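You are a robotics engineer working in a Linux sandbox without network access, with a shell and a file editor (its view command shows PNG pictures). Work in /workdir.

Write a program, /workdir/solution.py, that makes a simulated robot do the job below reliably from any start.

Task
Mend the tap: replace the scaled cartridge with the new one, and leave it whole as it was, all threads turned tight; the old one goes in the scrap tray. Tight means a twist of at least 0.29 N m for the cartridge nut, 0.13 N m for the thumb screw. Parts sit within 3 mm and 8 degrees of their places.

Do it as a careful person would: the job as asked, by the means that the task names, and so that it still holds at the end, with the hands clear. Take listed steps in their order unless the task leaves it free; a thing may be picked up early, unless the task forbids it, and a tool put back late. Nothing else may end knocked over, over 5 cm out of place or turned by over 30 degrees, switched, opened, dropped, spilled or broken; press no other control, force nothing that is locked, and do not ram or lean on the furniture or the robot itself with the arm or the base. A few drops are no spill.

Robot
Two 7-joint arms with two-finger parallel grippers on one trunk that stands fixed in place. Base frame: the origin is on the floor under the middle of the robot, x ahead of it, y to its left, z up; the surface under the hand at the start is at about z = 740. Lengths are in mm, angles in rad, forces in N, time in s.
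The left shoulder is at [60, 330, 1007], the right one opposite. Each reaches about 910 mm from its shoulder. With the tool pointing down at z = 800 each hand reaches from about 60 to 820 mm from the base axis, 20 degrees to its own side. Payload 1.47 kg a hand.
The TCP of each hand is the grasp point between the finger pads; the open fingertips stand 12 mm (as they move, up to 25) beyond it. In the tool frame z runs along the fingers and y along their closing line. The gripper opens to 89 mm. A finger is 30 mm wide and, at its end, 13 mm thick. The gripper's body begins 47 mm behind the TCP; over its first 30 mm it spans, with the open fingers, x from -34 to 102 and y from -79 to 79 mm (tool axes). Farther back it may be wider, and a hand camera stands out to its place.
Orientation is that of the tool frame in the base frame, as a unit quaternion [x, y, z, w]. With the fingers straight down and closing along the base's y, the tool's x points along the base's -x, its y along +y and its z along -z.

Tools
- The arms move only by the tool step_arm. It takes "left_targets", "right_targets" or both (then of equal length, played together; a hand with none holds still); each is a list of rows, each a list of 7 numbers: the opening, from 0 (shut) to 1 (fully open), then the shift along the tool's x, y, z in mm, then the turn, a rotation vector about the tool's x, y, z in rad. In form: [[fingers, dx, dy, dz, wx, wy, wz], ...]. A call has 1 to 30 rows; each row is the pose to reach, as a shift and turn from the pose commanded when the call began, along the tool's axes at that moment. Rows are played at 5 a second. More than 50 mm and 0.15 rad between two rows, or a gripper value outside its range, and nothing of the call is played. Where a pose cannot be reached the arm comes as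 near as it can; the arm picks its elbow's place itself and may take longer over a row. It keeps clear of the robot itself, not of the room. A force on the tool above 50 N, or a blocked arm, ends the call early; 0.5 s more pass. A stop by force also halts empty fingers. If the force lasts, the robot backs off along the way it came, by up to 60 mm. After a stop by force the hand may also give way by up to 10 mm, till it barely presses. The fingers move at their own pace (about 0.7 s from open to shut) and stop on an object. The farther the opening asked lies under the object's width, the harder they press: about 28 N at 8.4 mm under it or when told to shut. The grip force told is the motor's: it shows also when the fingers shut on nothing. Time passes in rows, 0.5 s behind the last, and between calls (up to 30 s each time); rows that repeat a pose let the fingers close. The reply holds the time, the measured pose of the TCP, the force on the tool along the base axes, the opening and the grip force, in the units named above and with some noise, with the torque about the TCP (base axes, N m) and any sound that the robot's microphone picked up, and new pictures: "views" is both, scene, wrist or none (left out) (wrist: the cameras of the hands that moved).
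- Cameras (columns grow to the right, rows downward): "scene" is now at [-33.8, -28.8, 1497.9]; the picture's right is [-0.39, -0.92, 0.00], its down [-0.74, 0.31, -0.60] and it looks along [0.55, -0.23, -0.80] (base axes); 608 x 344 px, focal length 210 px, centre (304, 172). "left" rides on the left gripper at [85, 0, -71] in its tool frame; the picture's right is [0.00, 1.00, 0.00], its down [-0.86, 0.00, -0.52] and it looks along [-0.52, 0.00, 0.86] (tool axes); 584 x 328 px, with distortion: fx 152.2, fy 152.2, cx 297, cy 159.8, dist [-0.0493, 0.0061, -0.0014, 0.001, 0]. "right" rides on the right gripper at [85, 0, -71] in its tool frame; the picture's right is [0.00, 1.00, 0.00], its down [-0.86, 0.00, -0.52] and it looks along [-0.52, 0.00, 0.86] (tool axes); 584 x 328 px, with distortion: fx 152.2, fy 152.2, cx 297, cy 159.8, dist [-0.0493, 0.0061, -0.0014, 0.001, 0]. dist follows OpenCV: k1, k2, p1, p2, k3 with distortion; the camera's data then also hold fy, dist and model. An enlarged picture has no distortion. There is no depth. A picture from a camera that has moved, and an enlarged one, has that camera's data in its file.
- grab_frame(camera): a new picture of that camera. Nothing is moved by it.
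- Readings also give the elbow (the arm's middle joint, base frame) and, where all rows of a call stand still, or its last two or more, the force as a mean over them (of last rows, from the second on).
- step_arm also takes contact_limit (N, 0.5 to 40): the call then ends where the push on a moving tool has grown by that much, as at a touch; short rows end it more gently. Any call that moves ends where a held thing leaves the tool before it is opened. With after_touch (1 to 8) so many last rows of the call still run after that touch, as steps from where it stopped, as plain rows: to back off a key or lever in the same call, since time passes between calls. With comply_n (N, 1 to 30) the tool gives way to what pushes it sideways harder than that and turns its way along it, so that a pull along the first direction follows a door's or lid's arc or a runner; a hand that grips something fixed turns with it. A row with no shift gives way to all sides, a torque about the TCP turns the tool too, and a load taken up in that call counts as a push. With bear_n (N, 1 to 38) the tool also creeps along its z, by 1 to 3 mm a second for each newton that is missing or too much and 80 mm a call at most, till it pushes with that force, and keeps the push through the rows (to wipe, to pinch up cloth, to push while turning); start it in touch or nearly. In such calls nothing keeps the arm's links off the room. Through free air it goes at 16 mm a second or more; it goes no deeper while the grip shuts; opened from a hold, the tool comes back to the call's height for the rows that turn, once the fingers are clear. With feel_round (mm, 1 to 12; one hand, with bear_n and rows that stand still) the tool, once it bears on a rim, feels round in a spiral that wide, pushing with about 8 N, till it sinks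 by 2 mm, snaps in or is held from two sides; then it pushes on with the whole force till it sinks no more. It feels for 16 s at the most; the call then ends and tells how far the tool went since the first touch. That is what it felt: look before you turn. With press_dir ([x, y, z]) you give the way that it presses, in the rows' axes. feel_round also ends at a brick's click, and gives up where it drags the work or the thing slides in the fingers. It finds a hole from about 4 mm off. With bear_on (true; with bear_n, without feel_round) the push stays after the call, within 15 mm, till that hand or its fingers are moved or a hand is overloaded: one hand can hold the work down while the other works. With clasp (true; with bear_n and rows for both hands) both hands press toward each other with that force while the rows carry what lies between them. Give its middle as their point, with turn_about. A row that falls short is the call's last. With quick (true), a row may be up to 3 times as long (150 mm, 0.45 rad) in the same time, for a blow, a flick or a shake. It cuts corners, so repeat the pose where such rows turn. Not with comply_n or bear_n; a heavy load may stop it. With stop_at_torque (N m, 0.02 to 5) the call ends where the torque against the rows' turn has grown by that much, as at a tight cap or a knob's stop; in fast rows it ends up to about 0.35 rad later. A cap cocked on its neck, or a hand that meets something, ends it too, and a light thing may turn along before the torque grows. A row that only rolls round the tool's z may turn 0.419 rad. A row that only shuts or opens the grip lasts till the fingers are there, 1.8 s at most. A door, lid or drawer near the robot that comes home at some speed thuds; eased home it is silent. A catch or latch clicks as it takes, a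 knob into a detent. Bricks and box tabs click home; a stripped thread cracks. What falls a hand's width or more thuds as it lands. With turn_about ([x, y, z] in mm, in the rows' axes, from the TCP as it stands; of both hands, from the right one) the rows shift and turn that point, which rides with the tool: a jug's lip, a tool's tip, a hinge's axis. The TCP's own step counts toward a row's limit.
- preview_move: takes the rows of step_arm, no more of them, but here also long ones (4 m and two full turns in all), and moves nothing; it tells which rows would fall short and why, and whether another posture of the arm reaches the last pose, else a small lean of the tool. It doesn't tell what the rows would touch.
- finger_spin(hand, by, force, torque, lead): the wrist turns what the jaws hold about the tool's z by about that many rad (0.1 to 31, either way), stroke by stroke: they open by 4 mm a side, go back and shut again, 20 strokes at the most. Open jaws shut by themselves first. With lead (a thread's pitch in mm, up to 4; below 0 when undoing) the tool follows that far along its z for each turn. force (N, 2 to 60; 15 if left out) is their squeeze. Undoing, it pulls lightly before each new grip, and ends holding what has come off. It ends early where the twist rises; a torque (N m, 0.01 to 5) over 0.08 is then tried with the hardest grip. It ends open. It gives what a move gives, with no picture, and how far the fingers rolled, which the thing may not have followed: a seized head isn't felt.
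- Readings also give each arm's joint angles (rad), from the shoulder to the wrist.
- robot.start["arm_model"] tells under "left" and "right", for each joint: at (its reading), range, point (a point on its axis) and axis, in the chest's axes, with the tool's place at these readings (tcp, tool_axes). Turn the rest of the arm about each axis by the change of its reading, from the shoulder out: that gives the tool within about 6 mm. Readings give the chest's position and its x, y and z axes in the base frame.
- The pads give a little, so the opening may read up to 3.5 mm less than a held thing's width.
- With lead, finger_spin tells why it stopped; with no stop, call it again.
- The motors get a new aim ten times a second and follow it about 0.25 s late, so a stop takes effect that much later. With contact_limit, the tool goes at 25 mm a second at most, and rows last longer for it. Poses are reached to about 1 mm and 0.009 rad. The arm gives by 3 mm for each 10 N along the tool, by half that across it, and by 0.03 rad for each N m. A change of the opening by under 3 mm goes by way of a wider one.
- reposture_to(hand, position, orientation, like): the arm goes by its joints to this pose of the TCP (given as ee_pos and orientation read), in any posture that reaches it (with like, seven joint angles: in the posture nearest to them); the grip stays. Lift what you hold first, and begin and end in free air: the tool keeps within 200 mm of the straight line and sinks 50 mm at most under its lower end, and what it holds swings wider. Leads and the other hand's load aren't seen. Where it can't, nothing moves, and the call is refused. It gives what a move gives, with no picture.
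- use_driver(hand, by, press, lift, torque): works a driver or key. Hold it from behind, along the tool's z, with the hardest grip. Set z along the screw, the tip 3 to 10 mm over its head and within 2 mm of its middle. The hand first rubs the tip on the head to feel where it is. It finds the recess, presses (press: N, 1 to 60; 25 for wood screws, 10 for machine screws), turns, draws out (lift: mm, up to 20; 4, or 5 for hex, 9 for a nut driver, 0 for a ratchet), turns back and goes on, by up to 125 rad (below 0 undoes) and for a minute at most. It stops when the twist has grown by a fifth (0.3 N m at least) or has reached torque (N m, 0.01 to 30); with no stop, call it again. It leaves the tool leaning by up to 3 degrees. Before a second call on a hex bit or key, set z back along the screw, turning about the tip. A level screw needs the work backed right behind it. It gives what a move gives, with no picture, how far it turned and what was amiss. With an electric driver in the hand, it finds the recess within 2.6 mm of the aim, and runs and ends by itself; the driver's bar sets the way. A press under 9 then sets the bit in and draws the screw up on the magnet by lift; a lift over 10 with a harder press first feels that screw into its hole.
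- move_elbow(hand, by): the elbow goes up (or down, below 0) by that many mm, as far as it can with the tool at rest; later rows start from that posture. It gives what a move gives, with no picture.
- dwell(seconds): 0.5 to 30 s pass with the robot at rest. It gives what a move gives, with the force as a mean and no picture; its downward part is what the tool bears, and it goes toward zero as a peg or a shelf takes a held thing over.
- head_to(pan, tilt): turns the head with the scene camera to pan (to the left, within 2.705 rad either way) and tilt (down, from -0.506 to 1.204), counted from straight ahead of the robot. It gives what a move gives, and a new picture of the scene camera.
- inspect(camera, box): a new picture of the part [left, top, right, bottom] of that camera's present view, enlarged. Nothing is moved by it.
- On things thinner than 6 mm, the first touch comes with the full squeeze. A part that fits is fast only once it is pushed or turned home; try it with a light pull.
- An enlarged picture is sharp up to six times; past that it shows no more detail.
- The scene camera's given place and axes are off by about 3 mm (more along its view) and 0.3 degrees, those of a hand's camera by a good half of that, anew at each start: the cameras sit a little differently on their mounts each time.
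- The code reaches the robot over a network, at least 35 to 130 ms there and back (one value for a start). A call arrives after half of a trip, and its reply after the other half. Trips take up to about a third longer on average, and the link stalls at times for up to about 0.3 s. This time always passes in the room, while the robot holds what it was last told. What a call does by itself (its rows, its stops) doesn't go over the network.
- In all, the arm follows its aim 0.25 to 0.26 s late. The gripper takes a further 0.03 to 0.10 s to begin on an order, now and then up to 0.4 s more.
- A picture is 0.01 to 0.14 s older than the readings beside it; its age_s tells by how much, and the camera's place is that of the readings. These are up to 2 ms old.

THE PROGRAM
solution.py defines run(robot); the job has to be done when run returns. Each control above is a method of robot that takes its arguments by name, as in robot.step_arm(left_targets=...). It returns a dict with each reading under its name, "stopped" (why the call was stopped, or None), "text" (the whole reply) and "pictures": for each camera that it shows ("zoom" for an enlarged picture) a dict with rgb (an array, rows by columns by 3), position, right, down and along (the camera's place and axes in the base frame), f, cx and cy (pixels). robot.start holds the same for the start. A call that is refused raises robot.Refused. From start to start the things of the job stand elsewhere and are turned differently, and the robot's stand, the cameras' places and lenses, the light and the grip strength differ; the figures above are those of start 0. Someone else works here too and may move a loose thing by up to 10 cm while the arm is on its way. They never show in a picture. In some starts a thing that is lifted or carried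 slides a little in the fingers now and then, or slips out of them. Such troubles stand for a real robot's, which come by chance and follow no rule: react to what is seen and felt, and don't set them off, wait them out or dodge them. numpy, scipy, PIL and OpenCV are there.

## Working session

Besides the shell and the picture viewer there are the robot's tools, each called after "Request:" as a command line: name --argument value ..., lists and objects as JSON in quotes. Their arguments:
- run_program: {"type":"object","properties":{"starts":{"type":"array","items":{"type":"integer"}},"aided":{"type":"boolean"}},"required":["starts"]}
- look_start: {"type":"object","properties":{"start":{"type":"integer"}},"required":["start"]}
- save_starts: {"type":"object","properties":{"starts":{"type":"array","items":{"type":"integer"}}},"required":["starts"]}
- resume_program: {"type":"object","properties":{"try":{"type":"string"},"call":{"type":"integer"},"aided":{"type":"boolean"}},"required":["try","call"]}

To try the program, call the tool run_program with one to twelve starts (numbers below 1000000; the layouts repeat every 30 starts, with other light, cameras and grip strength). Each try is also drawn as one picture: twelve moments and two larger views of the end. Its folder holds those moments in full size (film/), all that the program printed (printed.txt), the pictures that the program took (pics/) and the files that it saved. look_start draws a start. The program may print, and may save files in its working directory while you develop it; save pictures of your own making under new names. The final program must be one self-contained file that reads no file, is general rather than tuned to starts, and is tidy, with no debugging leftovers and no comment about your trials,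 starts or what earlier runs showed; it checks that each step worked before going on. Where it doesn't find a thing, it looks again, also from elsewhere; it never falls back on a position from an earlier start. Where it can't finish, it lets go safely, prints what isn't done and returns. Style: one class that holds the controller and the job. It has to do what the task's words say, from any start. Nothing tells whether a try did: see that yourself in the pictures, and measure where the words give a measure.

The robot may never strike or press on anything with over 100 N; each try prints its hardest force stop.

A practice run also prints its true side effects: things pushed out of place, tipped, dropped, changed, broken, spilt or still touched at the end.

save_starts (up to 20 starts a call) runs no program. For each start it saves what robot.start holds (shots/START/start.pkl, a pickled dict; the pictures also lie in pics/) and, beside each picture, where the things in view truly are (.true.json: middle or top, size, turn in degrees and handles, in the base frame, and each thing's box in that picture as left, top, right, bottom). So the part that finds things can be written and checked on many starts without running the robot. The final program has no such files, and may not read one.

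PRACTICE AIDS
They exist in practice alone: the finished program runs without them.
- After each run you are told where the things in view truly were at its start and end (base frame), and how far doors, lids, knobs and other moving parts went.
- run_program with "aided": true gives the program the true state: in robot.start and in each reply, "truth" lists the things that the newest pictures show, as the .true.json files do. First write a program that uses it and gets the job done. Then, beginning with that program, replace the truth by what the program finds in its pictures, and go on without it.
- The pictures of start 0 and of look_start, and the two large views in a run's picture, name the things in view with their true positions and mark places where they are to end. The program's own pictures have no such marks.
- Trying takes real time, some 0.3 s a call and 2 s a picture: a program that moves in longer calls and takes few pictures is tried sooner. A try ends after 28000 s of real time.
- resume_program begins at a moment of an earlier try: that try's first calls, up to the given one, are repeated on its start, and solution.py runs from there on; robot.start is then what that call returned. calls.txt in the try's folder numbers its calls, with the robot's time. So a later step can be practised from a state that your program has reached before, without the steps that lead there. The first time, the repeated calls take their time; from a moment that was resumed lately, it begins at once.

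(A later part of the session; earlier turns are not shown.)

```bash
cd /workdir; cat dev/lg.sh; grep -n "slipped" runs/046_start2113/log.txt | head -3; grep -n "slipped" runs/046_start2114/log.txt | head; n=$(grep -n "slipped" runs/046_start2113/log.txt | head -1 | cut -d: -f1); sed -n "$((n-25)),$((n+25))p" runs/046_start2113/log.txt | cut -c1-260
```

```text
#!/bin/bash
# lg.sh run from to [grep -v pattern]
awk -v a=$2 -v b=$3 '$1>=a && $1<=b' /workdir/runs/$1/log.txt | sed -e 's/the force on the tool changed by as much as was asked.*/TOUCH/' -e "s/{'contact_limit': \([0-9.]*\)}/cl\1/" -e 's/stopped in row \([0-9]*\) ([a-z]* hand):/r\1/' -e 's/ tilt / t/' -e 's/ age 0//' -e 's/  */ /g' -e 's/\[ /[/g' -e "s/left hand out of reach, approached as far as the arm can/OOR/" | grep -v "${4:-^$}" | cut -c1-${W:-190}
124: 167   ! put_in_socket RuntimeError('the thumb screw slipped out of the fingers')
125: 167  ! park RuntimeError('the thumb screw slipped out of the fingers')
126: 167 ! set_aside RuntimeError('the thumb screw slipped out of the fingers')
341: 381  ! insert RuntimeError('the new cartridge slipped out of the fingers')
342: 381 ! put_on RuntimeError('the new cartridge slipped out of the fingers')
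548: 633  ! insert RuntimeError('the cover dome slipped out of the fingers')
549: 633 ! put_on RuntimeError('the cover dome slipped out of the fingers')
 126   . 1 l [ 597.2 -100.5  911.9] t0.00 y5.09 [ 0.8  0.9 -0.2  0.9  0.2  1.4  2.6] F [-2.9, 0.2, -0.8] Mz 0.0 w 21.6 27.5   
 127   . 1 l [ 597.5 -100.1  912.2] t0.00 y5.09 [ 0.8  0.9 -0.2  0.9  0.2  1.4  2.6] F [-0.9, 0.5, 0.0] Mz 0.03 w 31.4 0.1   
 131   . 16 l [597.3 -99.6 910.9] t0.00 y-0.26 [ 0.4  1.   0.6  0.9 -0.5  1.4 -2.6] F [0.4, 0.0, 0.0] Mz -0.02 w 31.4 0.1   
 132   . 1 l [597.1 -99.9 911.4] t0.00 y-0.27 [ 0.4  1.   0.6  0.9 -0.5  1.4 -2.6] F [-0.2, -0.5, 0.3] Mz -0.01 w 21.9 27.6   
 133   . 1 l [597.1 -99.9 911.4] t0.00 y-0.27 [ 0.4  1.   0.6  0.9 -0.5  1.4 -2.6] F [-0.2, -0.6, -5.1] Mz -0.03 w 21.9 28.1   
 136   . 16 l [ 597.2 -100.1  912.1] t0.00 y5.09 [ 0.8  0.9 -0.2  0.9  0.2  1.4  2.5] F [-1.4, 1.5, -6.0] Mz 0.01 w 21.9 27.9   
 137   . 1 l [ 597.2 -100.1  912.1] t0.00 y5.09 [ 0.8  0.9 -0.2  0.9  0.2  1.4  2.5] F [-1.6, 1.6, -0.6] Mz 0.02 w 21.9 27.9   
 138   . 1 l [ 597.3 -100.2  912.4] t0.00 y5.09 [ 0.8  0.9 -0.2  0.9  0.2  1.4  2.5] F [-0.7, 0.0, 0.7] Mz 0.0 w 31.4 0.0   
 142   . 16 l [ 597.5 -100.1  912.5] t0.00 y-0.26 [ 0.4  1.   0.6  0.9 -0.5  1.4 -2.6] F [0.3, 0.6, 0.8] Mz 0.02 w 31.4 0.1   
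 143   . 1 l [ 597.4 -100.1  912.1] t0.00 y-0.26 [ 0.4  1.   0.6  0.9 -0.5  1.4 -2.6] F [0.3, 0.9, -0.2] Mz -0.03 w 21.6 27.9   
 144   . 1 l [ 597.4 -100.1  912.1] t0.00 y-0.26 [ 0.4  1.   0.6  0.9 -0.5  1.4 -2.6] F [0.7, 0.4, -4.1] Mz 0.01 w 21.6 28.3   
 148   . 16 l [ 597.  -100.1  913.1] t0.00 y5.10 [ 0.8  0.9 -0.2  0.9  0.2  1.4  2.6] F [0.1, -0.2, -9.0] Mz -0.02 w 21.6 27.7   
 148   . 1 l [ 597.  -100.1  913.1] t0.00 y5.10 [ 0.8  0.9 -0.2  0.9  0.2  1.4  2.6] F [-0.9, 1.5, -0.2] Mz 0.01 w 21.6 28.4   
 149   . 1 l [ 597.4 -100.5  913.6] t0.00 y5.10 [ 0.8  0.9 -0.2  0.9  0.2  1.4  2.6] F [-0.2, 0.7, 0.1] Mz 0.02 w 31.7 0.1   
 153   . 16 l [597.5 -99.8 913.7] t0.01 y-0.27 [ 0.4  1.   0.6  0.9 -0.5  1.4 -2.6] F [-0.4, -0.1, 0.0] Mz 0.01 w 31.7 0.1   
 154   . 1 l [ 597.4 -100.2  913.6] t0.01 y-0.27 [ 0.4  1.   0.6  0.9 -0.5  1.4 -2.6] F [0.2, -1.4, 0.3] Mz 0.04 w 21.7 27.9   
 155   . 1 l [ 597.4 -100.2  913.6] t0.00 y-0.27 [ 0.4  1.   0.6  0.9 -0.5  1.4 -2.6] F [1.0, -1.4, -3.2] Mz 0.01 w 21.7 28.0   
 159   . 16 l [597.7 -99.8 916.8] t0.00 y5.10 [ 0.8  0.9 -0.2  0.9  0.2  1.4  2.6] F [0.3, 0.8, -0.1] Mz -0.01 w 21.7 27.8   
 160   . 3 l [ 597.5 -100.   919.4] t0.00 y5.09 [ 0.8  0.9 -0.2  0.8  0.2  1.4  2.6] F [0.0, 0.1, 0.0] Mz 0.01 w 21.7 28.4   
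 160  > lift l
 161   . 3 l [ 597.6 -100.   933.8] t0.00 y5.09 [ 0.8  0.9 -0.2  0.8  0.2  1.5  2.6] F [-0.7, -0.9, -0.2] Mz -0.01 w 21.7 27.4 {'contact_limit': 35}  
 161  > park l
 161   > put_in_socket l
 165    . 14 l [597.5   0.4 837.4] t0.00 y5.09 [ 0.7  0.7 -0.2  1.5  0.2  1.   2.4] F [-0.3, -0.7, 0.3] Mz 0.01 w 21.7 27.7   
 167    . 11 l [449.1 115.4 831.7] t0.01 y5.23 [ 0.8  0.1 -0.3  2.3  0.1  0.7  2.5] F [0.1, -0.1, 0.4] Mz -0.02 w 0.1 22.7  stopped in row 11 (left hand): the held thing left the tool; the commanded pose is now the measured  {'stopped in row 11 (left hand)': '
 167   ! put_in_socket RuntimeError('the thumb screw slipped out of the fingers')
 167  ! park RuntimeError('the thumb screw slipped out of the fingers')
 167 ! set_aside RuntimeError('the thumb screw slipped out of the fingers')
 167 > make_safe l
 169  . 3 l [449.2 115.2 832. ] t0.01 y5.23 [ 0.8  0.1 -0.3  2.3  0.1  0.7  2.5] F [0.8, 0.4, 0.5] Mz -0.03 w 0.1 23.0   {'heard': 'thud, thud'}
 170  . 1 l [449.2 115.2 832. ] t0.01 y5.23 [ 0.8  0.1 -0.3  2.3  0.1  0.7  2.5] F [-0.1, -0.4, 0.9] Mz -0.02 w 30.0 0.0   
 171  . 4 l [449.2 115.5 872.2] t0.01 y5.23 [ 0.8  0.  -0.3  2.3  0.   0.8  2.6] F [-1.1, 0.6, -0.9] Mz 0.0 w 30.0 0.0   
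 171 > locate l screw
 171  > watch_tap l
 176   . 21 l [ 595.8 -100.2  972.2] t0.00 y2.46 [ 0.7  1.  -0.1  0.6  0.1  1.6 -0. ] F [-0.9, -0.6, 0.3] Mz -0.02 w 88.5 0.1   
 176   spot body [v23] 5 [([596.5 -99.6 740.8] ln0.00 x-3.14 z0.90) 0.61]  0.2s
 176   spot body [v23] 5 [([ 599.  -100.3  740.8] ln0.00 x3.08 z2.48) 0.28]  0.1s
 176   spot body [v23] 5 [([596.1 -99.1 740.8] ln0.00 x-3.12 z0.73) 0.47]  0.1s
 176   spot body [v23] 5 [([ 599.4 -104.2  740.8] ln0.00 x2.92 z1.26) 0.21]  0.1s
 176  > examine l screw ([596.8 -99.9 871.4] ln0.00 x-3.14 z1.53)
 179   . 6 l [596.6 -99.5 938.7] t0.00 y2.46 [ 0.7  0.9 -0.2  0.8  0.1  1.5 -0. ] F [-0.1, -0.2, 0.5] Mz 0.02 w 88.5 0.1   
 179   spot screw [v24] 1 [([603.8 -97.5 871.4] ln0.00 x-3.14 z-1.25) 0.19]  0.3s
 179   spot screw [v24] 134 [([ 596.1 -107.4  884. ] ln0.49 x-0.58 z-0.50) 0.21]  1.3s
 179  < examine [([ 596.1 -107.4  884. ] ln0.49 x-0.58 z-0.50) 0.21] 
 185  . 20 l [ 359.2   59.7 1149.6] t0.00 y0.00 [ 0.6 -0.2  0.1  1.7  0.   1.6 -2.4] F [-0.4, 0.6, -0.3] Mz 0.01 w 88.6 0.1   
 185  spot screw [v26] 67 [([694.6 161.3 764.1] ln2.29 x0.01 z-3.13) 0.23]  0.9s
 185  spot screw [v27] 67 [([696.7  36.3 764.2] ln2.29 x0.00 z-3.14) 0.21]  0.8s
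 185  spot screw [v28] 67 [([694.1 197.3 764. ] ln2.29 x0.01 z-3.13) 0.21]  0.8s
 185  spot screw [v29] 67 [([700.7  97.1 764.1] ln2.29 x0.01 z-3.13) 0.24]  0.9s
 185  spot screw [v30] 67 [([697.2  14.4 764.1] ln2.29 x0.01 z-3.12) 0.20]  1.0s
 194  . 13 l [ 466.3  200.4 1120.7] t0.00 y0.75 [ 0.4 -0.2 -0.1  1.8 -0.   1.5 -2.1] F [0.0, 0.4, 0.2] Mz -0.01 w 88.7 0.0   
```

View /workdir/runs/046_start2113/film.png

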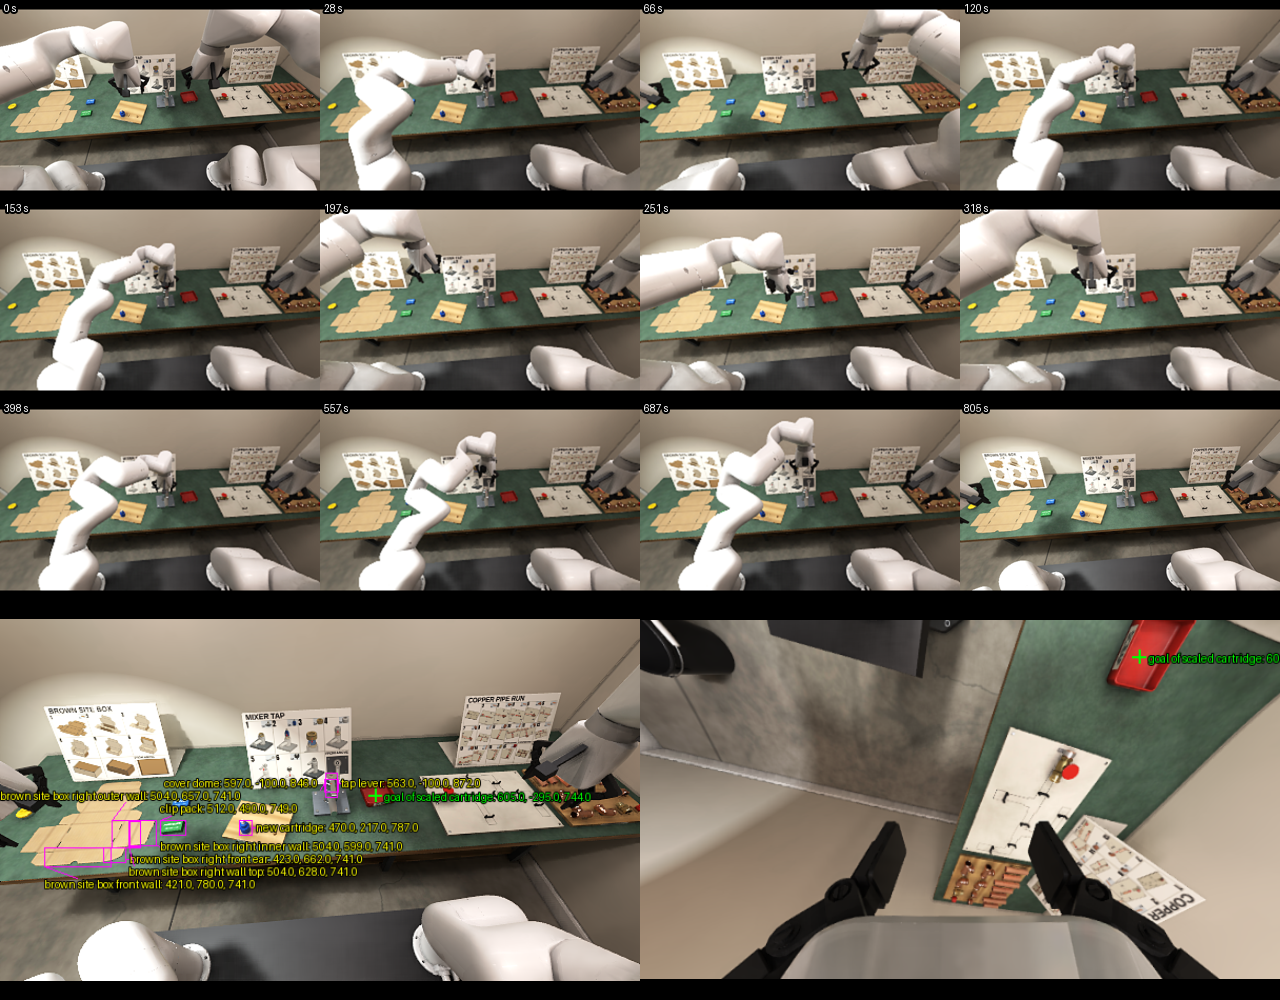

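```bash
cd /workdir; sed -n "330,345p;525,560p" runs/046_start2114/log.txt | cut -c1-230; ls dev; cat dev/drop3.py
```

```text
 366   < examine [([666.9 307.9 739.3] ln0.01 x2.19 z0.66) 0.57] 
 366  < locate ([666.9 307.9 739.3] ln0.01 x2.19 z0.66) 
 366  > pick_up l new ([666.9 307.9 739.3] ln0.01 x2.19 z0.66)
 368   . 3 l [666.7 308.9 837.4] t0.00 y5.34 [ 0.7  0.8 -0.8  1.6  0.6  1.1  1.9] F [0.4, 0.8, -0.6] Mz -0.01 w 49.7 0.1   
 371   . 11 l [666.4 308.2 785.7] t0.00 y5.34 [ 0.6  0.8 -0.8  1.6  0.7  1.   1.8] F [-0.7, -0.4, -0.1] Mz 0.0 w 49.7 0.1 {'contact_limit': 5}  
 372   . 1 l [666.9 308.4 786.8] t0.00 y5.34 [ 0.6  0.8 -0.8  1.6  0.7  1.   1.8] F [0.4, 0.3, 0.2] Mz 0.02 w 34.4 27.9   
 372   > way_out l ([666.9 308.1 789.7] ln3.14 x2.19 z-2.69)
 372  > lift l
 374   . 3 l [666.9 308.4 803.4] t0.00 y5.34 [ 0.6  0.8 -0.8  1.6  0.6  1.   1.9] F [0.2, -0.3, -0.8] Mz -0.01 w 34.4 27.3 {'contact_limit': 35}  
 374  > insert l new
 381   . 28 l [671.4   0.7 839.4] t0.00 y0.00 [ 0.4  1.   0.3  1.  -0.2  1.2 -2.6] F [-0.2, 0.1, -0.7] Mz 0.03 w 23.9 28.0   
 381  ! insert RuntimeError('the new cartridge slipped out of the fingers')
 381 ! put_on RuntimeError('the new cartridge slipped out of the fingers')
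 381 > make_safe l
 382  . 3 l [671.3   0.7 839.5] t0.00 y0.01 [ 0.4  1.   0.3  1.  -0.2  1.2 -2.6] F [0.2, 0.6, -0.3] Mz 0.0 w 23.9 27.8   
 384  . 20 l [670.7   0.4 803.2] t0.00 y0.01 [ 0.4  1.   0.3  1.  -0.2  1.2 -2.5] F [0.2, -1.0, 0.7] Mz -0.03 w 23.9 27.4 {'contact_limit': 3} stopped in row 9 (left hand): the force on the tool changed by as much as was asked; th
 604   . 22 l [ 576.2   19.6 1039. ] t0.00 y3.14 [ 0.8  0.5 -0.4  1.2  0.2  1.5  0.4] F [-0.4, -0.4, 0.0] Mz -0.02 w 88.8 0.0   
 604   spot dome [v74] 67 [([643.9 282.8 761.2] ln1.04 x-0.62 z-0.62) 0.04]  0.7s
 604   spot dome [v75] 67 [([400.  156.  764.6] ln1.57 x2.53 z-0.61) 0.15]  0.6s
 604   spot dome [v76] 67 [([384.4   0.9 777.5] ln2.26 x3.14 z-0.00) 0.22]  0.7s
 604   spot dome [v77] 67 [([401.  158.2 739.6] ln0.00 x0.79 z-1.98) 0.55]  0.7s
 604   spot dome [v78] 67 [([416.8 -61.5 777.6] ln2.28 x-0.86 z2.31) 0.10]  0.7s
 604   > examine l dome ([401.  158.2 739.6] ln0.00 x0.79 z-1.98)
 612    . 16 l [401.8 158.7 848.3] t0.00 y3.93 [ 0.9 -0.1 -0.4  2.5 -0.1  0.7  1.3] F [0.2, -0.2, -0.1] Mz -0.02 w 88.8 0.0   
 612    spot dome [v79] 1 [([399.5 158.9 739.6] ln0.00 x0.79 z-2.04) 0.55]  0.2s
 612    spot dome [v79] 67 [([399.5 159.  739.6] ln0.01 x0.00 z-1.73) 0.54]  0.6s
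 616    . 9 l [399.6 158.2 847.5] t0.00 y2.02 [ 1.1 -0.1 -0.6  2.5 -0.1  0.7 -0.6] F [-0.4, -0.2, -0.7] Mz 0.01 w 88.8 0.0   
 616    any dome [v80 v79] [([399.5 158.6 739.3] ln0.01 x0.62 z-3.14) 0.56]  3.7s
 616   < examine [([399.4 158.6 739.2] ln0.00 x0.62 z-3.10) 0.56] 
 616  < locate ([399.4 158.6 739.2] ln0.00 x0.62 z-3.10) 
 616  > pick_up l dome ([399.4 158.6 739.2] ln0.00 x0.62 z-3.10)
 623   . 12 l [399.3 158.7 805.8] t0.00 y3.76 [ 0.9  0.  -0.4  2.6  0.   0.6  1.1] F [-0.6, 0.3, 0.0] Mz 0.03 w 65.6 0.1   
 625   . 8 l [399.2 158.8 769.9] t0.00 y3.76 [ 0.9  0.1 -0.4  2.6  0.1  0.5  1. ] F [0.6, -1.1, -0.3] Mz 0.0 w 65.6 0.0 {'contact_limit': 5}  
 627   . 1 l [399.1 158.9 770. ] t0.00 y3.76 [ 0.9  0.1 -0.4  2.6  0.1  0.5  1. ] F [-0.7, 0.8, -0.5] Mz 0.01 w 50.3 27.7   
 627   > way_out l ([399.3 158.7 773.2] ln3.14 x0.62 z-2.83)
 627  > lift l
 628   . 3 l [399.  159.2 785.1] t0.00 y3.76 [ 0.9  0.1 -0.4  2.6  0.1  0.5  1. ] F [-0.1, -0.7, -0.8] Mz -0.03 w 50.3 28.2 {'contact_limit': 35}  
 628  > insert l dome
 633   . 24 l [586.4 104.4 859.9] t0.01 y0.06 [ 0.6  0.5 -0.2  1.7  0.1  0.9 -2.8] F [-0.3, 0.2, 0.4] Mz 0.0 w 0.2 23.1  stopped in row 22 (left hand): the held thing left the tool; the commanded pose is now the measured  {'stoppe
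 633  ! insert RuntimeError('the cover dome slipped out of the fingers')
 633 ! put_on RuntimeError('the cover dome slipped out of the fingers')
 633 > make_safe l
 634  . 3 l [586.2 104.7 859.9] t0.01 y0.06 [ 0.6  0.5 -0.2  1.7  0.1  0.9 -2.8] F [0.6, 0.1, -0.2] Mz 0.04 w 0.2 22.6   {'heard': 'thud, thud, thud'}
 635  . 1 l [586.2 104.7 859.9] t0.01 y0.06 [ 0.6  0.5 -0.2  1.7  0.1  0.9 -2.8] F [0.6, 0.1, -0.7] Mz -0.02 w 30.1 0.1   
 637  . 4 l [586.2 105.5 899.6] t0.01 y0.06 [ 0.6  0.4 -0.2  1.7  0.1  1.  -2.7] F [-1.1, 0.3, -0.6] Mz 0.0 w 30.1 0.0   
 637 > locate l dome
 637  > watch_tap l
 641   . 18 l [ 596.5    0.  1009.2] t0.00 y2.60 [ 0.9  0.6 -0.5  1.1  0.3  1.5 -0.1] F [-0.5, 0.0, 0.2] Mz 0.03 w 88.8 0.1   
 641   spot body [v81] 5 [([596.    0.5 739.6] ln0.00 x-3.13 z0.20) 0.66]  0.1s
 641   spot body [v81] 5 [([599.8   0.4 739.6] ln0.00 x-3.06 z-0.21) 0.33]  0.1s
 641   spot body [v81] 5 [([598.   -2.5 739.6] ln0.00 x3.10 z1.44) 0.34]  0.1s
 641   spot body [v81] 5 [([597.7  -2.2 739.6] ln0.00 x2.95 z0.11) 0.22]  0.1s
a1.py
base.py
build.sh
cal0.py
cal1.py
drop.py
drop2.py
drop3.py
drops.py
e1.py
e10.py
e2.py
e3.py
e4.py
e5.py
e6.py
e7.py
e8.py
e9.py
ed.py
fit.py
geo.py
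girth.py
hand.py
hough.py
lab.py
lg.sh
mc.py
mont.py
mounts.pkl
moved.py
off.py
p1.py
pairs.py
slips.py
spots.py
steep.py
sum.py
t1.py
t10.py
t11.py
t12.py
t13.py
t14.py
t15.py
t16.py
t17.py
t18.py
t19.py
t2.py
t20.py
t21.py
t3.py
t30.py
t31.py
t32.py
t33.py
t34.py
t35.py
t36.py
t4.py
t40.py
t41.py
t42.py
t43.py
t44.py
t45.py
t46.py
t5.py
t50.py
t6.py
t60.py
t61.py
t62.py
t63.py
t64.pkl
t64.py
t7.py
t8.py
t9.py
tapmove.py
trace.py
tw.py

G.chance = 0.012; G.caught = set()
_lift = TapMender.lift
def lift(self):
    name = self.held
    if name in ("nut", "dome", "lever") and self.on_tap(self.tool()[0]) and name not in G.caught and G.rng.random() < {"nut": 0.7}.get(name, 0.25):
        G.caught.add(name); top = self.clear_over(pose_of(self.aims[self.hand]), 15)
        up = G.rng.uniform(8, 20) if name != "dome" else G.rng.uniform(22, 36)
        self.shift(up=up if name != "lever" else up / 2, stride=6); self.held = None
        self.grip(PARTS[name].width + 8); self.shift(up=G.rng.uniform(0, 8) + (10 if name != "dome" else 0)); self.grip(0); self.held = name
        log('CATCH', name, self.reading('width')); print('CATCH', name, self.reading('width'))
        self.move(top, stride=6, contact_limit=35)
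    return _lift(self)
TapMender.lift = lift
```

```bash
cd /workdir; cat dev/slips.py; cat dev/drop.py
```

```text
import glob,re,numpy as np
for f in sorted(glob.glob('/workdir/runs/0*/log.txt')):
    L=open(f).read().split('\n'); tap=None
    for i,l in enumerate(L):
        m=re.search(r'< calibrate None \(\[\s*([-\d.]+)\s+([-\d.]+)',l)
        if m: tap=np.array([float(m[1]),float(m[2])])
        if 'left the tool' in l and ' . ' in l:
            p=re.search(r' ([lr]) \[\s*([-\d.]+)\s+([-\d.]+)\s+([-\d.]+)\s*\]',l); row=re.search(r'row (\d+)',l); n=re.search(r'\. (\d+)',l)
            nm=next((re.search(r"the ([a-z ]+) slipped",x) for x in L[i:i+4] if 'slipped' in x),None)
            if not nm or not p: continue
            key=nm[1].split()[-1]; key={'cartridge':nm[1].split()[0]}.get(key,key)
            q=next((re.search(r'< locate \(\[\s*([-\d.]+)\s+([-\d.]+)\s+([-\d.]+)\s*\] ln([\d.]+)',x) or 'LOST' for x in L[i:] if '< locate' in x or '! locate' in x),'?')
            P=np.array([float(p[k]) for k in(2,3,4)])
            print(f.split('/')[3],key,'z%.0f'%(P[2]-740),'rel',(P[:2]-tap).round() if tap is not None else '', 'row',row and row[1],'/',n and n[1], q if isinstance(q,str) else 'moved %.0f ln %s z%.0f'%(np.hypot(float(q[1])-P[0],float(q[2])-P[1]),q[4],float(q[3])-740))


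G.limit = 2100; G.rng = np.random.default_rng(); G.dropped = {}; G.chance = 0.02
_play = TapMender.play
def play(self, stances, **guards):
    if self.held and not guards and len(stances) > 4 and G.dropped.get(self.held, 0) < 1 and self.state["t"] < 1300:
        hit = np.flatnonzero(G.rng.random(min(len(stances), 27)) < G.chance)
        if len(hit):
            k = hit[0]; G.dropped[self.held] = G.dropped.get(self.held, 0) + 1; name = self.held
            batch = (list(stances) + stances[-1:] * 3)[:k + 2]; rows = self.rows(batch)
            for row in rows[k:]: row[0] = (PARTS[name].width + 8) / FULL_OPENING
            self.call("step_arm", **{f"{self.hand}_targets": rows}, views="none"); self.follow(batch[-1], True)
            self.call("dwell", seconds=1.5)
            note(self.robot.grab_frame(camera='scene')); t = G.truth[TRUE[name]]
            log('DROP', name, 'from', place(self.tool(), self.grasp[0]), 'to', t['centre'], 'tilt', t['tilt'], 'tap', self.poses['body'][0])
            self.openings[self.hand] = 0.001; self.lose_part()
    return _play(self, stances, **guards)
TapMender.play = play
```

```bash
cd /workdir; python3 dev/slips.py | sort -k2,2 -s | cut -c1-130; cat dev/drops.py | head -30
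```

```text
030_start67 dome z190 rel [-165.   46.] row 9 / 21 LOST
033_start85 dome z52 rel [-151. -194.] row 6 / 6 moved 43 ln 1.58 z26
035_start113 dome z103 rel [-149.  120.] row 22 / 26 moved 54 ln 3.11 z35
035_start114 dome z158 rel [-13.   0.] row 5 / 8 moved 13 ln 0.00 z89
037_start127 dome z120 rel [-121.   66.] row 9 / 14 moved 53 ln 3.12 z36
041_start163 dome z110 rel [-14. 176.] row 10 / 27 moved 80 ln 3.12 z36
046_start2114 dome z120 rel [-10. 103.] row 22 / 24 LOST
030_start65 lever z161 rel [ -31. -134.] row 11 / 15 moved 131 ln 3.14 z16
031_start76 lever z192 rel [ -28. -116.] row 8 / 10 moved 52 ln 0.09 z1
031_start80 lever z178 rel [-2. -0.] row 5 / 5 moved 3 ln 0.17 z133
041_start155 lever z84 rel [ 98. 455.] row 9 / 13 moved 126 ln 0.13 z2
045_start2048 lever z82 rel [ -64. -106.] row 9 / 9 moved 25 ln 0.09 z2
045_start2054 lever z178 rel [-2. -1.] row 5 / 5 moved 2 ln 0.21 z133
045_start2057 lever z84 rel [ -83. -134.] row 9 / 11 moved 54 ln 3.14 z15
019_start4 new z158 rel [ 33. 158.] row 20 / 26 moved 152 ln 1.63 z23
019_start4 new z117 rel [-171. -148.] row 7 / 7 moved 41 ln 1.56 z16
029_start1001 new z168 rel [-98. 388.] row 18 / 30 moved 12 ln 1.57 z18
032_start2003 new z174 rel [-89. 282.] row 21 / 30 moved 73 ln 0.00 z0
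032_start2008 new z173 rel [-48. 152.] row 15 / 22 moved 120 ln 0.00 z0
033_start90 new z172 rel [  7. 236.] row 8 / 18 moved 136 ln 1.58 z17
033_start94 new z170 rel [-193.  180.] row 14 / 26 moved 2 ln 0.00 z0
034_start104 new z179 rel [166. 291.] row 8 / 30 moved 3 ln 0.00 z-1
034_start99 new z150 rel [-106.  271.] row 8 / 20 moved 29 ln 0.00 z14
034_start99 new z174 rel [-96. 266.] row 11 / 22 LOST
035_start113 new z131 rel [-103.  322.] row 18 / 25 moved 76 ln 1.58 z17
037_start2012 new z130 rel [-115.  129.] row 13 / 22 moved 23 ln 0.00 z-0
041_start163 new z128 rel [-45.  83.] row 19 / 24 moved 129 ln 0.00 z13
031_start78 nut z77 rel [-165.  -60.] row 23 / 23 moved 1 ln 0.00 z0
032_start2002 nut z184 rel [-166.  -61.] row 11 / 24 LOST
032_start2008 nut z78 rel [-164.  -59.] row 2 / 11 moved 15 ln 0.00 z2
032_start2009 nut z73 rel [-165.  -61.] row 7 / 25 moved 1 ln 0.00 z-1
033_start91 nut z64 rel [-97. -98.] row 5 / 30 moved 17 ln 0.00 z0
034_start104 nut z194 rel [-42. 427.] row 29 / 30 moved 94 ln 3.12 z35
034_start104 nut z92 rel [-68. 284.] row 13 / 23 moved 35 ln 0.00 z12
034_start104 nut z182 rel [-41. 307.] row 10 / 28 moved 1 ln 3.13 z36
034_start104 nut z94 rel [-185.  -61.] row 16 / 25 moved 159 ln 0.00 z-0
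035_start109 nut z123 rel [-170. -248.] row 28 / 30 LOST
035_start113 nut z91 rel [-13. 393.] row 21 / 23 moved 156 ln 3.14 z21
035_start113 nut z94 rel [ 13. 311.] row 11 / 24 moved 81 ln 0.00 z-0
035_start115 nut z144 rel [ -3. 427.] row 20 / 24 moved 113 ln 0.52 z12
037_start2021 nut z126 rel [-139.  -55.] row 13 / 21 moved 27 ln 0.00 z0
039_start142 nut z95 rel [-88. 449.] row 7 / 10 moved 78 ln 0.00 z1
039_start142 nut z83 rel [ -3. 170.] row 20 / 24 moved 133 ln 0.00 z14
039_start144 nut z125 rel [ -80. -110.] row 14 / 19 moved 43 ln 3.13 z22
039_start144 nut z52 rel [ -63. -141.] row 3 / 3 moved 18 ln 3.13 z23
039_start146 nut z78 rel [-84. 444.] row 22 / 22 moved 21 ln 0.00 z0
041_start155 nut z77 rel [-165.  -77.] row 12 / 18 moved 8 ln 0.00 z0
041_start160 nut z190 rel [-193.   14.] row 14 / 27 moved 21 ln 0.00 z1
041_start160 nut z120 rel [-190.   -8.] row 11 / 22 moved 4 ln 0.00 z1
041_start164 nut z58 rel [-158.  195.] row 9 / 15 moved 59 ln 1.59 z23
045_start2053 nut z85 rel [  5. 122.] row 10 / 10 moved 21 ln 0.00 z1
046_start2134 nut z179 rel [-163.   28.] row 15 / 29 moved 12 ln 0.00 z1
030_start61 old z173 rel [  15. -118.] row 8 / 16 moved 90 ln 1.59 z19
019_start1 screw z191 rel [-39. 149.] row 19 / 27 moved 191 ln 3.13 z25
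030_start65 screw z79 rel [-82. 225.] row 10 / 16 moved 2 ln 0.00 z17
030_start66 screw z205 rel [-30.  32.] row 26 / 29 moved 78 ln 3.09 z25
030_start70 screw z152 rel [-51. 170.] row 14 / 17 moved 2 ln 0.00 z17
031_start76 screw z69 rel [-31. 186.] row 3 / 7 moved 0 ln 0.00 z17
031_start80 screw z205 rel [-105.  109.] row 21 / 28 moved 106 ln 1.52 z10
034_start98 screw z89 rel [-122.  203.] row 7 / 24 moved 0 ln 0.00 z16
035_start109 screw z118 rel [-151.  158.] row 14 / 17 moved 66 ln 0.97 z15
037_start126 screw z111 rel [-41.  67.] row 17 / 18 moved 59 ln 3.13 z24
038_start136 screw z93 rel [ 1. 74.] row 16 / 16 moved 37 ln 3.13 z24
041_start160 screw z109 rel [-48. 166.] row 11 / 18 moved 5 ln 0.00 z17
045_start2048 screw z94 rel [-21. 118.] row 13 / 15 moved 64 ln 1.54 z10
046_start2113 screw z92 rel [-148.  215.] row 11 / 11 LOST
import glob,re,sys,numpy as np
for f in sorted(glob.glob(f'/workdir/runs/{sys.argv[1]}_*/log.txt')):
    for l in open(f):
        m=re.search(r'^\s*(\d+)\s+DROP (\w+) from \[([^\]]*)\] to \[([^\]]*)\] tilt (\d+) tap \[([^\]]*)\]',l)
        if m:
            a,b,t=(np.array(m[i].replace(',',' ').split(),float) for i in (3,4,6))
            print(f.split('/')[3][9:],m[1],m[2],(a-t).round().astype(int),'->',(b-t).round().astype(int),'tilt',m[5],'moved %d'%np.hypot(*(b-a)[:2]))
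```

```bash
cd /workdir; cat dev/off.py; for f in dev/t6[0-3].py; do echo "== $f"; head -40 $f; done | cut -c1-220; sed -n 1,185p src/20_shapes.py | grep -n "BOARD\|PLATE\|TRAY\|SPOUT\|SOCKET\|LEAFLET" | head -30
```

```text
exec(open('/workdir/dev/lab.py').read())
exec(open('/workdir/src/40_job.py').read())
import pickle
def job_at(run,n):
    s=int(run.split('start')[1])%30
    R=SimpleNamespace(Refused=KeyError,start=pickle.load(open(f'/workdir/shots/{s}/start.pkl','rb')))
    job=TapMender(R); d=json.load(open(f'/workdir/runs/{run}/v{n:03d}.json')); job.hand=d['hand']
    job.poses={k:(np.array(p),np.array(r)) for k,(p,r) in d['poses'].items()}; job.table=job.poses['body'][0][2]
    job.held=d['held']; job.grasp=d['grasp'] and tuple(np.array(x) for x in d['grasp']); job.mounts[job.hand]=np.array(d['mount'])
    job.state[job.hand+'_ee_pos']=d['tcp']; job.state[job.hand+'_orientation']=d['quat']; job.state[job.hand+'_width']=d['width']
    job.aims[job.hand]=job.stance_for(job.tool())
    tap=job.poses['body'][0]
    job.grid=level_grid(tap[0]+np.arange(-330,261,3),tap[1]+np.arange(-540,721,3),job.table)
    r=job.grid-tap; job.mat=(r[...,0]>-237)&(r[...,0]<200)&(r[...,1]>-400)&(r[...,1]<540); job.on_table=((r[...,0]>-230)&(r[...,0]<250)).astype(np.float32)
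    return job
def view(run,n): return load(f'/workdir/runs/{run}/v{n:03d}')
def fits(run): return [json.loads(l) for l in open(f'/workdir/runs/{run}/fits.jsonl')]
def P(f): return np.array(f['p']),np.array(f['R'])
== dev/t60.py
exec(open('/workdir/dev/off.py').read())
import glob,os
np.set_printoptions(precision=3,suppress=True,linewidth=200)
fs=sorted(glob.glob('/workdir/runs/043_start2041/pics/*_zoom.json'),key=lambda f:int(os.path.basename(f)[:-10]))
for f in fs[-40:]:
    d=json.load(open(f)); print(os.path.basename(f),d['position'],d['right'])
R=SimpleNamespace(Refused=KeyError,start=pickle.load(open(f'/workdir/shots/{2041%30}/start.pkl','rb')))
job=TapMender(R); job.hand='left'
job.poses['body']=(np.array([647.,-50,740]),turn_z(PI)); job.poses.update({n:job.seat(n) for n in PARTS if n!='old'})
job.state['left_width']=88.7
print(job.shoulders)
tap=job.poses['body']
goal=job.within_reach((tap[0]+UP*270,turn_z(job.middle_yaw(tap[0]))@FINGERS_DOWN),job.table+200)
print(goal[0],job.stretch(goal))
for yaw in (-2.6,-1.3,0,1.3,2.6):
  for z in (935,945,960):
    job.aims['left']=np.r_[647.1,-50.1,z,0.001,0.001,job.middle_yaw(tap[0])+yaw]
    st=[job.aims['left']]+job.way_to(goal)
    bad=[]
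    for i,(a,b) in enumerate(zip(st,st[1:])):
        A,B=pose_of(a),pose_of(b); w=turn_of(A[1].T@B[1]); s=local(A,B[0])
        if np.linalg.norm(w)>0.15 and (np.abs(s).max()>1e-6 or np.abs(w[:2]).max()>1e-6): bad.append((i+1,s,w))
    print(yaw,z,job.stretch(pose_of(job.aims['left'])),len(st),bad[:2])
== dev/t61.py
exec(open('/workdir/dev/off.py').read())
import glob,time,re
np.set_printoptions(precision=0,suppress=True,linewidth=200)
ns={}
old=open('/workdir/src_bak10/40_job.py').read()
body=old[old.index('    def stopover'):old.index('    def travel(')]
import textwrap; exec(textwrap.dedent(body).replace('def stopover','def old_stopover'))
# every in-hand picture taken over the tap gives a real state; the target is where the part lay just before
for run in sorted(glob.glob('/workdir/runs/037_*'))[:12]:
    run=run.split('/')[-1]; lastpose={}; out=[]
    for f in sorted(glob.glob(f'/workdir/runs/{run}/v*.json')):
        d=json.load(open(f)); 
        if 'body' not in d['poses']: continue
        for k,(p,r) in d['poses'].items(): lastpose[k]=np.array(p)
        tap=np.array(d['poses']['body'][0]); h=d['held']
        if h in('nut','dome','screw','new','lever') and apart(d['tcp'],tap)<10 and apart(lastpose[h],tap)>60:
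            job=job_at(run,int(f[-8:-5])); tool=job.tool()
            job.aims['left']=job.stance_for((at(lastpose[h],lastpose[h][2]+60),tool[1])); job.girth=0
            t0=time.process_time(); a=job.stopover(tool); t1=time.process_time(); b=old_stopover(job,tool)
            out.append('%s %s: %s>%s %.1fs'%(h,(lastpose[h]-tap)[:2],b and (b[0]-tap),a and (a[0]-tap),t1-t0))
            lastpose[h]=tap
    print(run[4:],' | '.join(out))
== dev/t62.py
exec(open('/workdir/src/10_head.py').read())
rng=np.random.default_rng(1); bad=0; n=0
for i in range(30000):
    a=np.r_[rng.normal(0,100,3),rng.normal(0,rng.choice([0,0.01,0.3,0.7]),2),rng.uniform(-3,6)]
    ch=np.r_[rng.normal(0,rng.choice([0,0.002,1,20,200]),2),rng.normal(0,rng.choice([0,1,4,15,100])),rng.normal(0,rng.choice([0,0,0.01,0.5]),2),rng.normal(0,rng.choice([0,0.1,0.4,3]))]
    if np.hypot(*a[3:5])>1.5 or np.hypot(*(a+ch)[3:5])>1.5: continue
    st=[a]+between(a,a+ch,rng.choice([3,5,20,30,40,45])); n+=1
    P=[pose_of(s) for s in st[:4]+st[-3:]] if len(st)>7 else [pose_of(s) for s in st]
    for k,(A,B) in enumerate(zip(P,P[1:])):
        if len(st)>7 and k==3: continue
        w=turn_of(A[1].T@B[1]); s=np.linalg.norm(A[0]-B[0])
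        if not((s<=50 and np.linalg.norm(w)<=0.15) or (s<1.5 and np.hypot(*w[:2])<0.01 and abs(w[2])<0.419)):
            bad+=1; print(a,ch,k,s,w); break
    if bad>5: break
print(n,bad)
== dev/t63.py
exec(open('/workdir/dev/off.py').read())
import glob,time,textwrap
np.set_printoptions(precision=0,suppress=True,linewidth=200)
src=open('/workdir/src/40_job.py').read(); old=open('/workdir/src_bak10/40_job.py').read()
def meth(text,name,nxt): 
    ns={}; exec(textwrap.dedent(text[text.index('    def '+name+'('):text.index('    def '+nxt+'(')]),globals(),ns); return ns[name]
old_stop=meth(old,'stopover','travel'); new_stop=meth(src,'stopover','travel')
def variant(extra): return meth(src.replace("        for other in self.fallen & set(self.poses):","        cost += "+extra+"\n        for other in self.fallen & set(self.poses):"),'free_spots','is_bare')
V={'old':(old_stop,variant('0')),'stop':(new_stop,variant('0')),
   'line':(new_stop,variant('4*np.maximum(45-np.abs(offsets[:,1]),0)')),
   'lever':(new_stop,variant('2*(name=="lever")*np.maximum(235-np.linalg.norm(offsets,axis=1),0)')),
   'both':(new_stop,variant('4*np.maximum(45-np.abs(offsets[:,1]),0)+2*(name=="lever")*np.maximum(235-np.linalg.norm(offsets,axis=1),0)'))}
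tot={k:0 for k in V}; seen=set()
for run in sorted(glob.glob('/workdir/runs/03[267]_*')):
    run=run.split('/')[-1]; lay=int(run.split('start')[1])%30
    if lay in seen: continue
    grasps={}; n0=None
    for f in sorted(glob.glob(f'/workdir/runs/{run}/v*.json')):
        d=json.load(open(f)); h=d['held']
        if h and h not in grasps: grasps[h]=(tuple(np.array(x) for x in d['grasp']),d['width'])
        if h=='screw' and n0 is None: n0=int(f[-8:-5])
    if n0 is None or not {'lever','dome','nut'}<=set(grasps): continue
    seen.add(lay); line=''
    for key,(stop,spots) in V.items():
        TapMender.stopover=stop; TapMender.free_spots=spots
        job=job_at(run,n0); job.held=None; tap=job.poses['body'][0]; line+=' | '+key; risk=0
        for name in ('lever','dome','nut'):
            seat=job.poses.pop(name); job.held=name; job.grasp,job.state['left_width']=grasps[name]
            tool=chain(raised(seat,0),inverse(job.grasp)) if name=='lever' else job.hand_pose(seat[0],job.middle_yaw(tap)+(2.4 if name=='nut' else 0))
            tool=job.clear_over(tool,15); job.aims['left']=job.stance_for(tool); tried=[]
            for point in job.free_spots(name):
                if any(apart(point,o)<35 for o in tried): continue
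                tried.append(point); yaw=job.yaw_at(point,0,14,10)
                if yaw is not None: break
            goal=raised(job.hand_pose(point,yaw),50); s=job.stopover(goal); st=[]
            if s: st=job.way_to(s); job.aims['left']=st[-1]
            st+=job.way_to(goal)
            track=np.array([at(x,job.table+20) for x in st]); z=np.array([x[2]-job.table for x in st])
            gaps=np.min([distance_to(so,local(p,track)) for so,p in job.things()],axis=0)
            r=np.where(gaps<25,1,0.12)*np.where(z>130,2,1)*np.clip(150/(track[:,0]-tap[0]+240),0.4,2.5)*(np.hypot(*(track-tap)[:,:2].T)>12)
79:PLATE = (-44.6, -69.6, 0.0), (74.5, 69.6, 15.0)
80:SPOUT = ((0.0, -11.0, 38.0), (60.0, 11.0, 68.5)), ((60.0, -11.0, 42.0), (115.0, 11.0, 78.0))
82:BOARD = (-110.0, -85.0, 0.0), (110.0, 85.0, 13.0)
83:TRAY = (-58.5, -48.5, 0.0), (58.5, 48.5, 30.0)
84:LEAFLET = (-3.0, -210.0, 0.0), (0.0, 210.0, 297.0)
85:LEAFLET_LEAN = 0.47
86:SOCKET_ON_BOARD = np.array([72.0, -37.6, 14.0])
87:SCREW_IN_SOCKET = 2.0
98:    (x0, y0, _), (x1, y1, top) = TRAY
101:    return shape(blocks=[(*wall, "red") for wall in walls], lines=outline(*TRAY, top) + outline(*TRAY, 0),
122:    "board": shape(blocks=[(*BOARD, "wood")], lines=frame(*BOARD), spacing=6.0, footprint=BOARD),
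124:    "leaflet": shape(blocks=[(*LEAFLET, "pale")], lines=frame(*LEAFLET), spacing=10.0),
126:                  blocks=[(*PLATE, "metal"), *((*block, None) for block in SPOUT)],
127:                  rings=[(*bolt, 5.6) for bolt in BOLTS], lines=frame(*PLATE), spacing=2.5, footprint=PLATE),
```

```bash
cd /workdir; W=150 dev/lg.sh 046_start2134 150 700 "spot\|examine\|key\|any " | awk '{ if ($2=="." && $0 !~ / 2[0-9]\.[0-9] *(cl|r[0-9]|$|\{)/) next; print }' | grep -v "^[0-9 ]*\. 1 \|\. 16 l\|pull_tight" | sed -e 's/\[[-0-9. ]*\] F \[[^]]*\] Mz [-0-9.]*//' | head -150
```

```text
 168 . 3 l [597.1 -99.8 918.1] t0.00 y5.12  w 21.9 27.9 
 168 > lift l
 169 . 3 l [598. -99.4 932.1] t0.00 y5.12  w 21.9 28.0 cl35 
 169 > park l
 169 > put_in_socket l
 173 . 14 l [595.4 -0.5 834.5] t0.00 y5.13  w 21.9 28.1 
 176 . 11 l [505.9 133.6 826. ] t0.00 y4.95  w 21.9 27.4 
 176 > socket_in_place l
 176 < socket_in_place True 
 176 > in_hand l
 176 < in_hand 0.81 ([-0.3 -0.2 39.7] ln3.13 x-0.22 z0.01)
 176 > lower_into l ([505.1 131.2 796.1] ln3.13 x1.81 z1.80) 13 3
 178 . 3 l [504.8 131.9 812.2] t0.01 y4.95  w 21.9 27.8 cl3 
 179 . 7 l [506.1 131.5 808.7] t0.01 y4.95  w 21.9 27.9 cl3 r3 TOUCH
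 179 < lower_into 12.65 
 180 . 2 l [507. 131.4 826.4] t0.01 y4.95  w 21.9 28.5 
 182 . 3 l [505.1 130.6 825.8] t0.01 y4.95  w 21.9 27.8 
 182 > socket_in_place l
 182 < socket_in_place True 
 182 > in_hand l
 182 < in_hand 0.81 ([-0.4 -0. 39.8] ln3.13 x-0.22 z-0.02)
 182 > lower_into l ([504.6 131.2 796.2] ln3.13 x1.81 z1.83) 13 3
 184 . 3 l [505.2 131.5 811.3] t0.02 y4.94  w 21.9 28.1 cl3 
 186 . 7 l [504.3 131.3 796.5] t0.02 y4.95  w 21.9 27.4 cl3 r7 TOUCH
 186 < lower_into 0.28 
 186 > let_go l
 189 > locate l screw
 190 < locate ([503.4 131.2 756.6] ln0.00 x0.00 z1.66) 
 190 > set_aside l lever
 190 > locate l lever
 196 < locate ([597.2 -99.9 866.4] ln0.05 x-3.14 z3.10) 
 196 > pick_up l lever ([597.2 -99.9 866.4] ln0.05 x-3.14 z3.10)
 201 > lift l
 203 . 5 l [597.1 -100.5 918.2] t0.05 y-0.01  w 38.8 28.1 cl35 
 203 > park l
 206 . 14 l [596. 19.1 820.9] t0.05 y-0.01  w 38.8 27.5 
 210 . 13 l [461.4 6.3 817.5] t0.01 y-0.13  w 38.8 28.5 
 210 > is_bare l
 210 < is_bare True 
 210 > set_down l [461.8 5.1 740.2] -0.14 0.00
 212 . 6 l [462.8 5.3 788.6] t0.01 y-0.13  w 38.8 28.3 
 212 > in_hand l
 212 < in_hand 0.65 ([0.5 -0. 27.1] ln3.14 x-0.00 z-3.03)
 215 . 14 l [462.5 5.5 768.2] t0.00 y-0.14  w 38.8 28.0 cl2.5 r6 TOUCH
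 215 > let_go l
 218 > locate l lever
 219 < locate ([462.4 6.1 742.4] ln0.10 x3.01 z3.08) 
 219 > set_aside l dome
 219 > locate l dome
 223 < locate ([596.2 -100.1 828.4] ln0.00 x-3.14 z-0.10) 
 223 > pick_up l dome ([596.2 -100.1 828.4] ln0.00 x-3.14 z-0.10)
 229 > lift l
 231 . 6 l [597. -99.4 894.8] t0.01 y0.01  w 49.6 28.2 cl35 {'heard': 'pop'}
 231 > park l
 236 . 14 l [536.4 -203.5 828.1] t0.01 y0.01  w 49.6 27.7 
 238 . 8 l [447. -188.6 821.5] t0.01 y-0.02  w 49.6 27.9 
 238 > is_bare l
 238 < is_bare True 
 238 > set_down l [446.8 -189.9 740.2] -0.02 0.00
 240 . 6 l [448. -191. 795.7] t0.01 y-0.02  w 49.6 27.2 
 240 > in_hand l
 240 < in_hand 0.66 ([-0.5 0. 31.7] ln3.13 x-0.00 z-0.00)
 242 . 2 l [447.3 -190.1 783.9] t0.01 y-0.02  w 49.6 27.7 cl4 
 243 . 14 l [447.7 -190.6 772.8] t0.01 y-0.02  w 49.6 27.8 cl2.5 r5 TOUCH
 243 > let_go l
 246 > locate l dome
 248 < locate ([448.6 -190.3 740.6] ln0.00 x3.13 z-2.88) 
 248 > set_aside l nut
 248 > locate l nut
 251 < locate ([596.5 -100. 832.4] ln0.00 x-3.14 z-0.39) 
 251 > unscrew l nut 0.15
 274 . 15 l [597.3 -100.7 861.8] t0.00 y5.24  w 45.7 27.7 
 287 . 15 l [597.2 -100.2 863.3] t0.00 y5.24  w 44.7 27.6 
 299 . 15 l [597.6 -100.3 869. ] t0.01 y5.22  w 45.8 27.3 
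 300 . 3 l [597.4 -98.8 870. ] t0.00 y5.22  w 45.8 27.5 
 300 > lift l
 302 . 6 l [597.9 -99.4 900.4] t0.00 y5.22  w 45.8 27.7 cl35 
 302 > park l
 307 . 17 l [596.9 19.6 823.5] t0.00 y5.22  w 45.8 27.7 
 311 . 18 l [433.2 -71.9 818.7] t0.00 y4.92  w 45.8 28.0 
 311 > is_bare l
 311 < is_bare True 
 311 > set_down l [431.8 -69.9 740.2] 4.92 0.00
 313 . 6 l [432. -70.8 791.2] t0.00 y4.92  w 45.8 28.0 
 313 > in_hand l
 313 < in_hand 0.71 ([2.2 -0.1 28. ] ln3.14 x-0.09 z-1.08)
 315 . 2 l [432.8 -72. 780.8] t0.00 y4.92  w 45.8 27.6 cl4 
 317 . 15 l [433. -72.5 768.9] t0.00 y4.92  w 45.8 28.0 cl2.5 r7 TOUCH
 317 > let_go l
 320 > locate l nut
 321 < locate ([432.2 -70.6 740.6] ln0.00 x1.87 z2.58) 
 321 > scrap_old l
 321 > find_tray l
 333 > set_aside r old
 333 > locate r old
 338 < locate ([596.3 -99.5 815.3] ln0.00 x-3.11 z-1.67) 
 338 > pick_up r old ([596.3 -99.5 815.3] ln0.00 x-3.11 z-1.67)
 344 > lift r
 346 . 6 r [596.6 -99.1 903.3] t0.00 y-0.60  w 34.8 28.1 cl35 
 346 > park r
 346 > put_in_tray r 0.00
 349 . 13 r [595.7 -198.4 852. ] t0.00 y-0.60  w 34.8 28.0 
 352 . 10 r [638.9 -353.3 852.1] t0.00 y-0.58  w 34.8 28.0 
 352 > set_down r [635.8 -351.4 744.2] -0.58 0.00
 354 . 6 r [636. -352.2 819.8] t0.00 y-0.58  w 34.8 28.0 
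 354 > in_hand r
 354 < in_hand 0.48 ([0.5 -0.2 53.7] ln3.14 x-0.63 z-2.21)
 356 . 2 r [636.3 -351. 809.1] t0.00 y-0.58  w 34.8 28.0 cl4 
 358 . 14 r [636.5 -352.5 798.3] t0.00 y-0.58  w 34.8 27.5 cl2.5 r6 TOUCH
 358 > let_go r
 362 > locate r old
 363 < locate ([636.6 -352.9 743.8] ln0.00 x-3.08 z0.66) 
 363 > put_on r new
 363 > watch_tap r
 374 > locate l new
 380 < locate ([666.1 211.9 753.5] ln0.00 x0.97 z-2.36) 
 380 > pick_up l new ([666.1 211.9 753.5] ln0.00 x0.97 z-2.36)
 386 > way_out l ([665.9 212. 803.7] ln3.14 x0.97 z1.18)
 386 > lift l
 387 . 3 l [664.2 212.1 814.3] t0.00 y4.12  w 34.5 27.9 cl35 
 387 > insert l new
 393 . 24 l [662. -61.5 839.3] t0.01 y0.00  w 34.5 28.4 
 397 . 13 l [595.2 -100.8 895.5] t0.00 y0.00  w 34.5 28.0 
 397 > in_hand l
 397 < in_hand 0.52 ([-0.4 -0. 45.7] ln3.14 x-0.03 z-3.06)
 397 > lower_into l ([596.3 -99.9 860.9] ln3.14 x3.11 z-0.11) 26.00 5
 399 . 2 l [595.7 -101.2 889.2] t0.00 y-0.03  w 34.5 27.4 cl5 
 401 . 11 l [596.6 -99.6 865.7] t0.00 y-0.03  w 34.5 27.9 cl5 r11 TOUCH
 401 < lower_into 4.76 
 401 > let_go l
 405 > sits l new
 406 < sits True 
 406 > put_on l nut
 406 > watch_tap l
 410 > locate l nut
 414 < locate ([432.3 -70.8 740.8] ln0.00 x1.87 z-0.40) 
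 414 > pick_up l nut ([432.3 -70.8 740.8] ln0.00 x1.87 z-0.40)
 420 > way_out l ([432.5 -70.7 771. ] ln3.14 x-1.20 z2.46)
 420 > lift l
 421 . 3 l [433.4 -70.1 782.8] t0.00 y1.94  w 44.6 27.8 cl35 
 421 > insert l nut
 428 . 29 l [434.1 -71.8 918.7] t0.00 y3.98  w 0.0 22.6 r15 the held thing left the tool; the 
 428 ! insert RuntimeError('the cartridge nut slipped out of the fingers')
 428 ! put_on RuntimeError('the cartridge nut slipped out of the fingers')
 428 > make_safe l
 429 . 3 l [433.9 -71.3 917.9] t0.00 y3.98  w 0.0 22.5 
 432 > locate l nut
 432 > watch_tap l
 464 < locate ([444. -77.9 740.7] ln0.00 x0.99 z-0.56) 
 464 > put_on l nut
```

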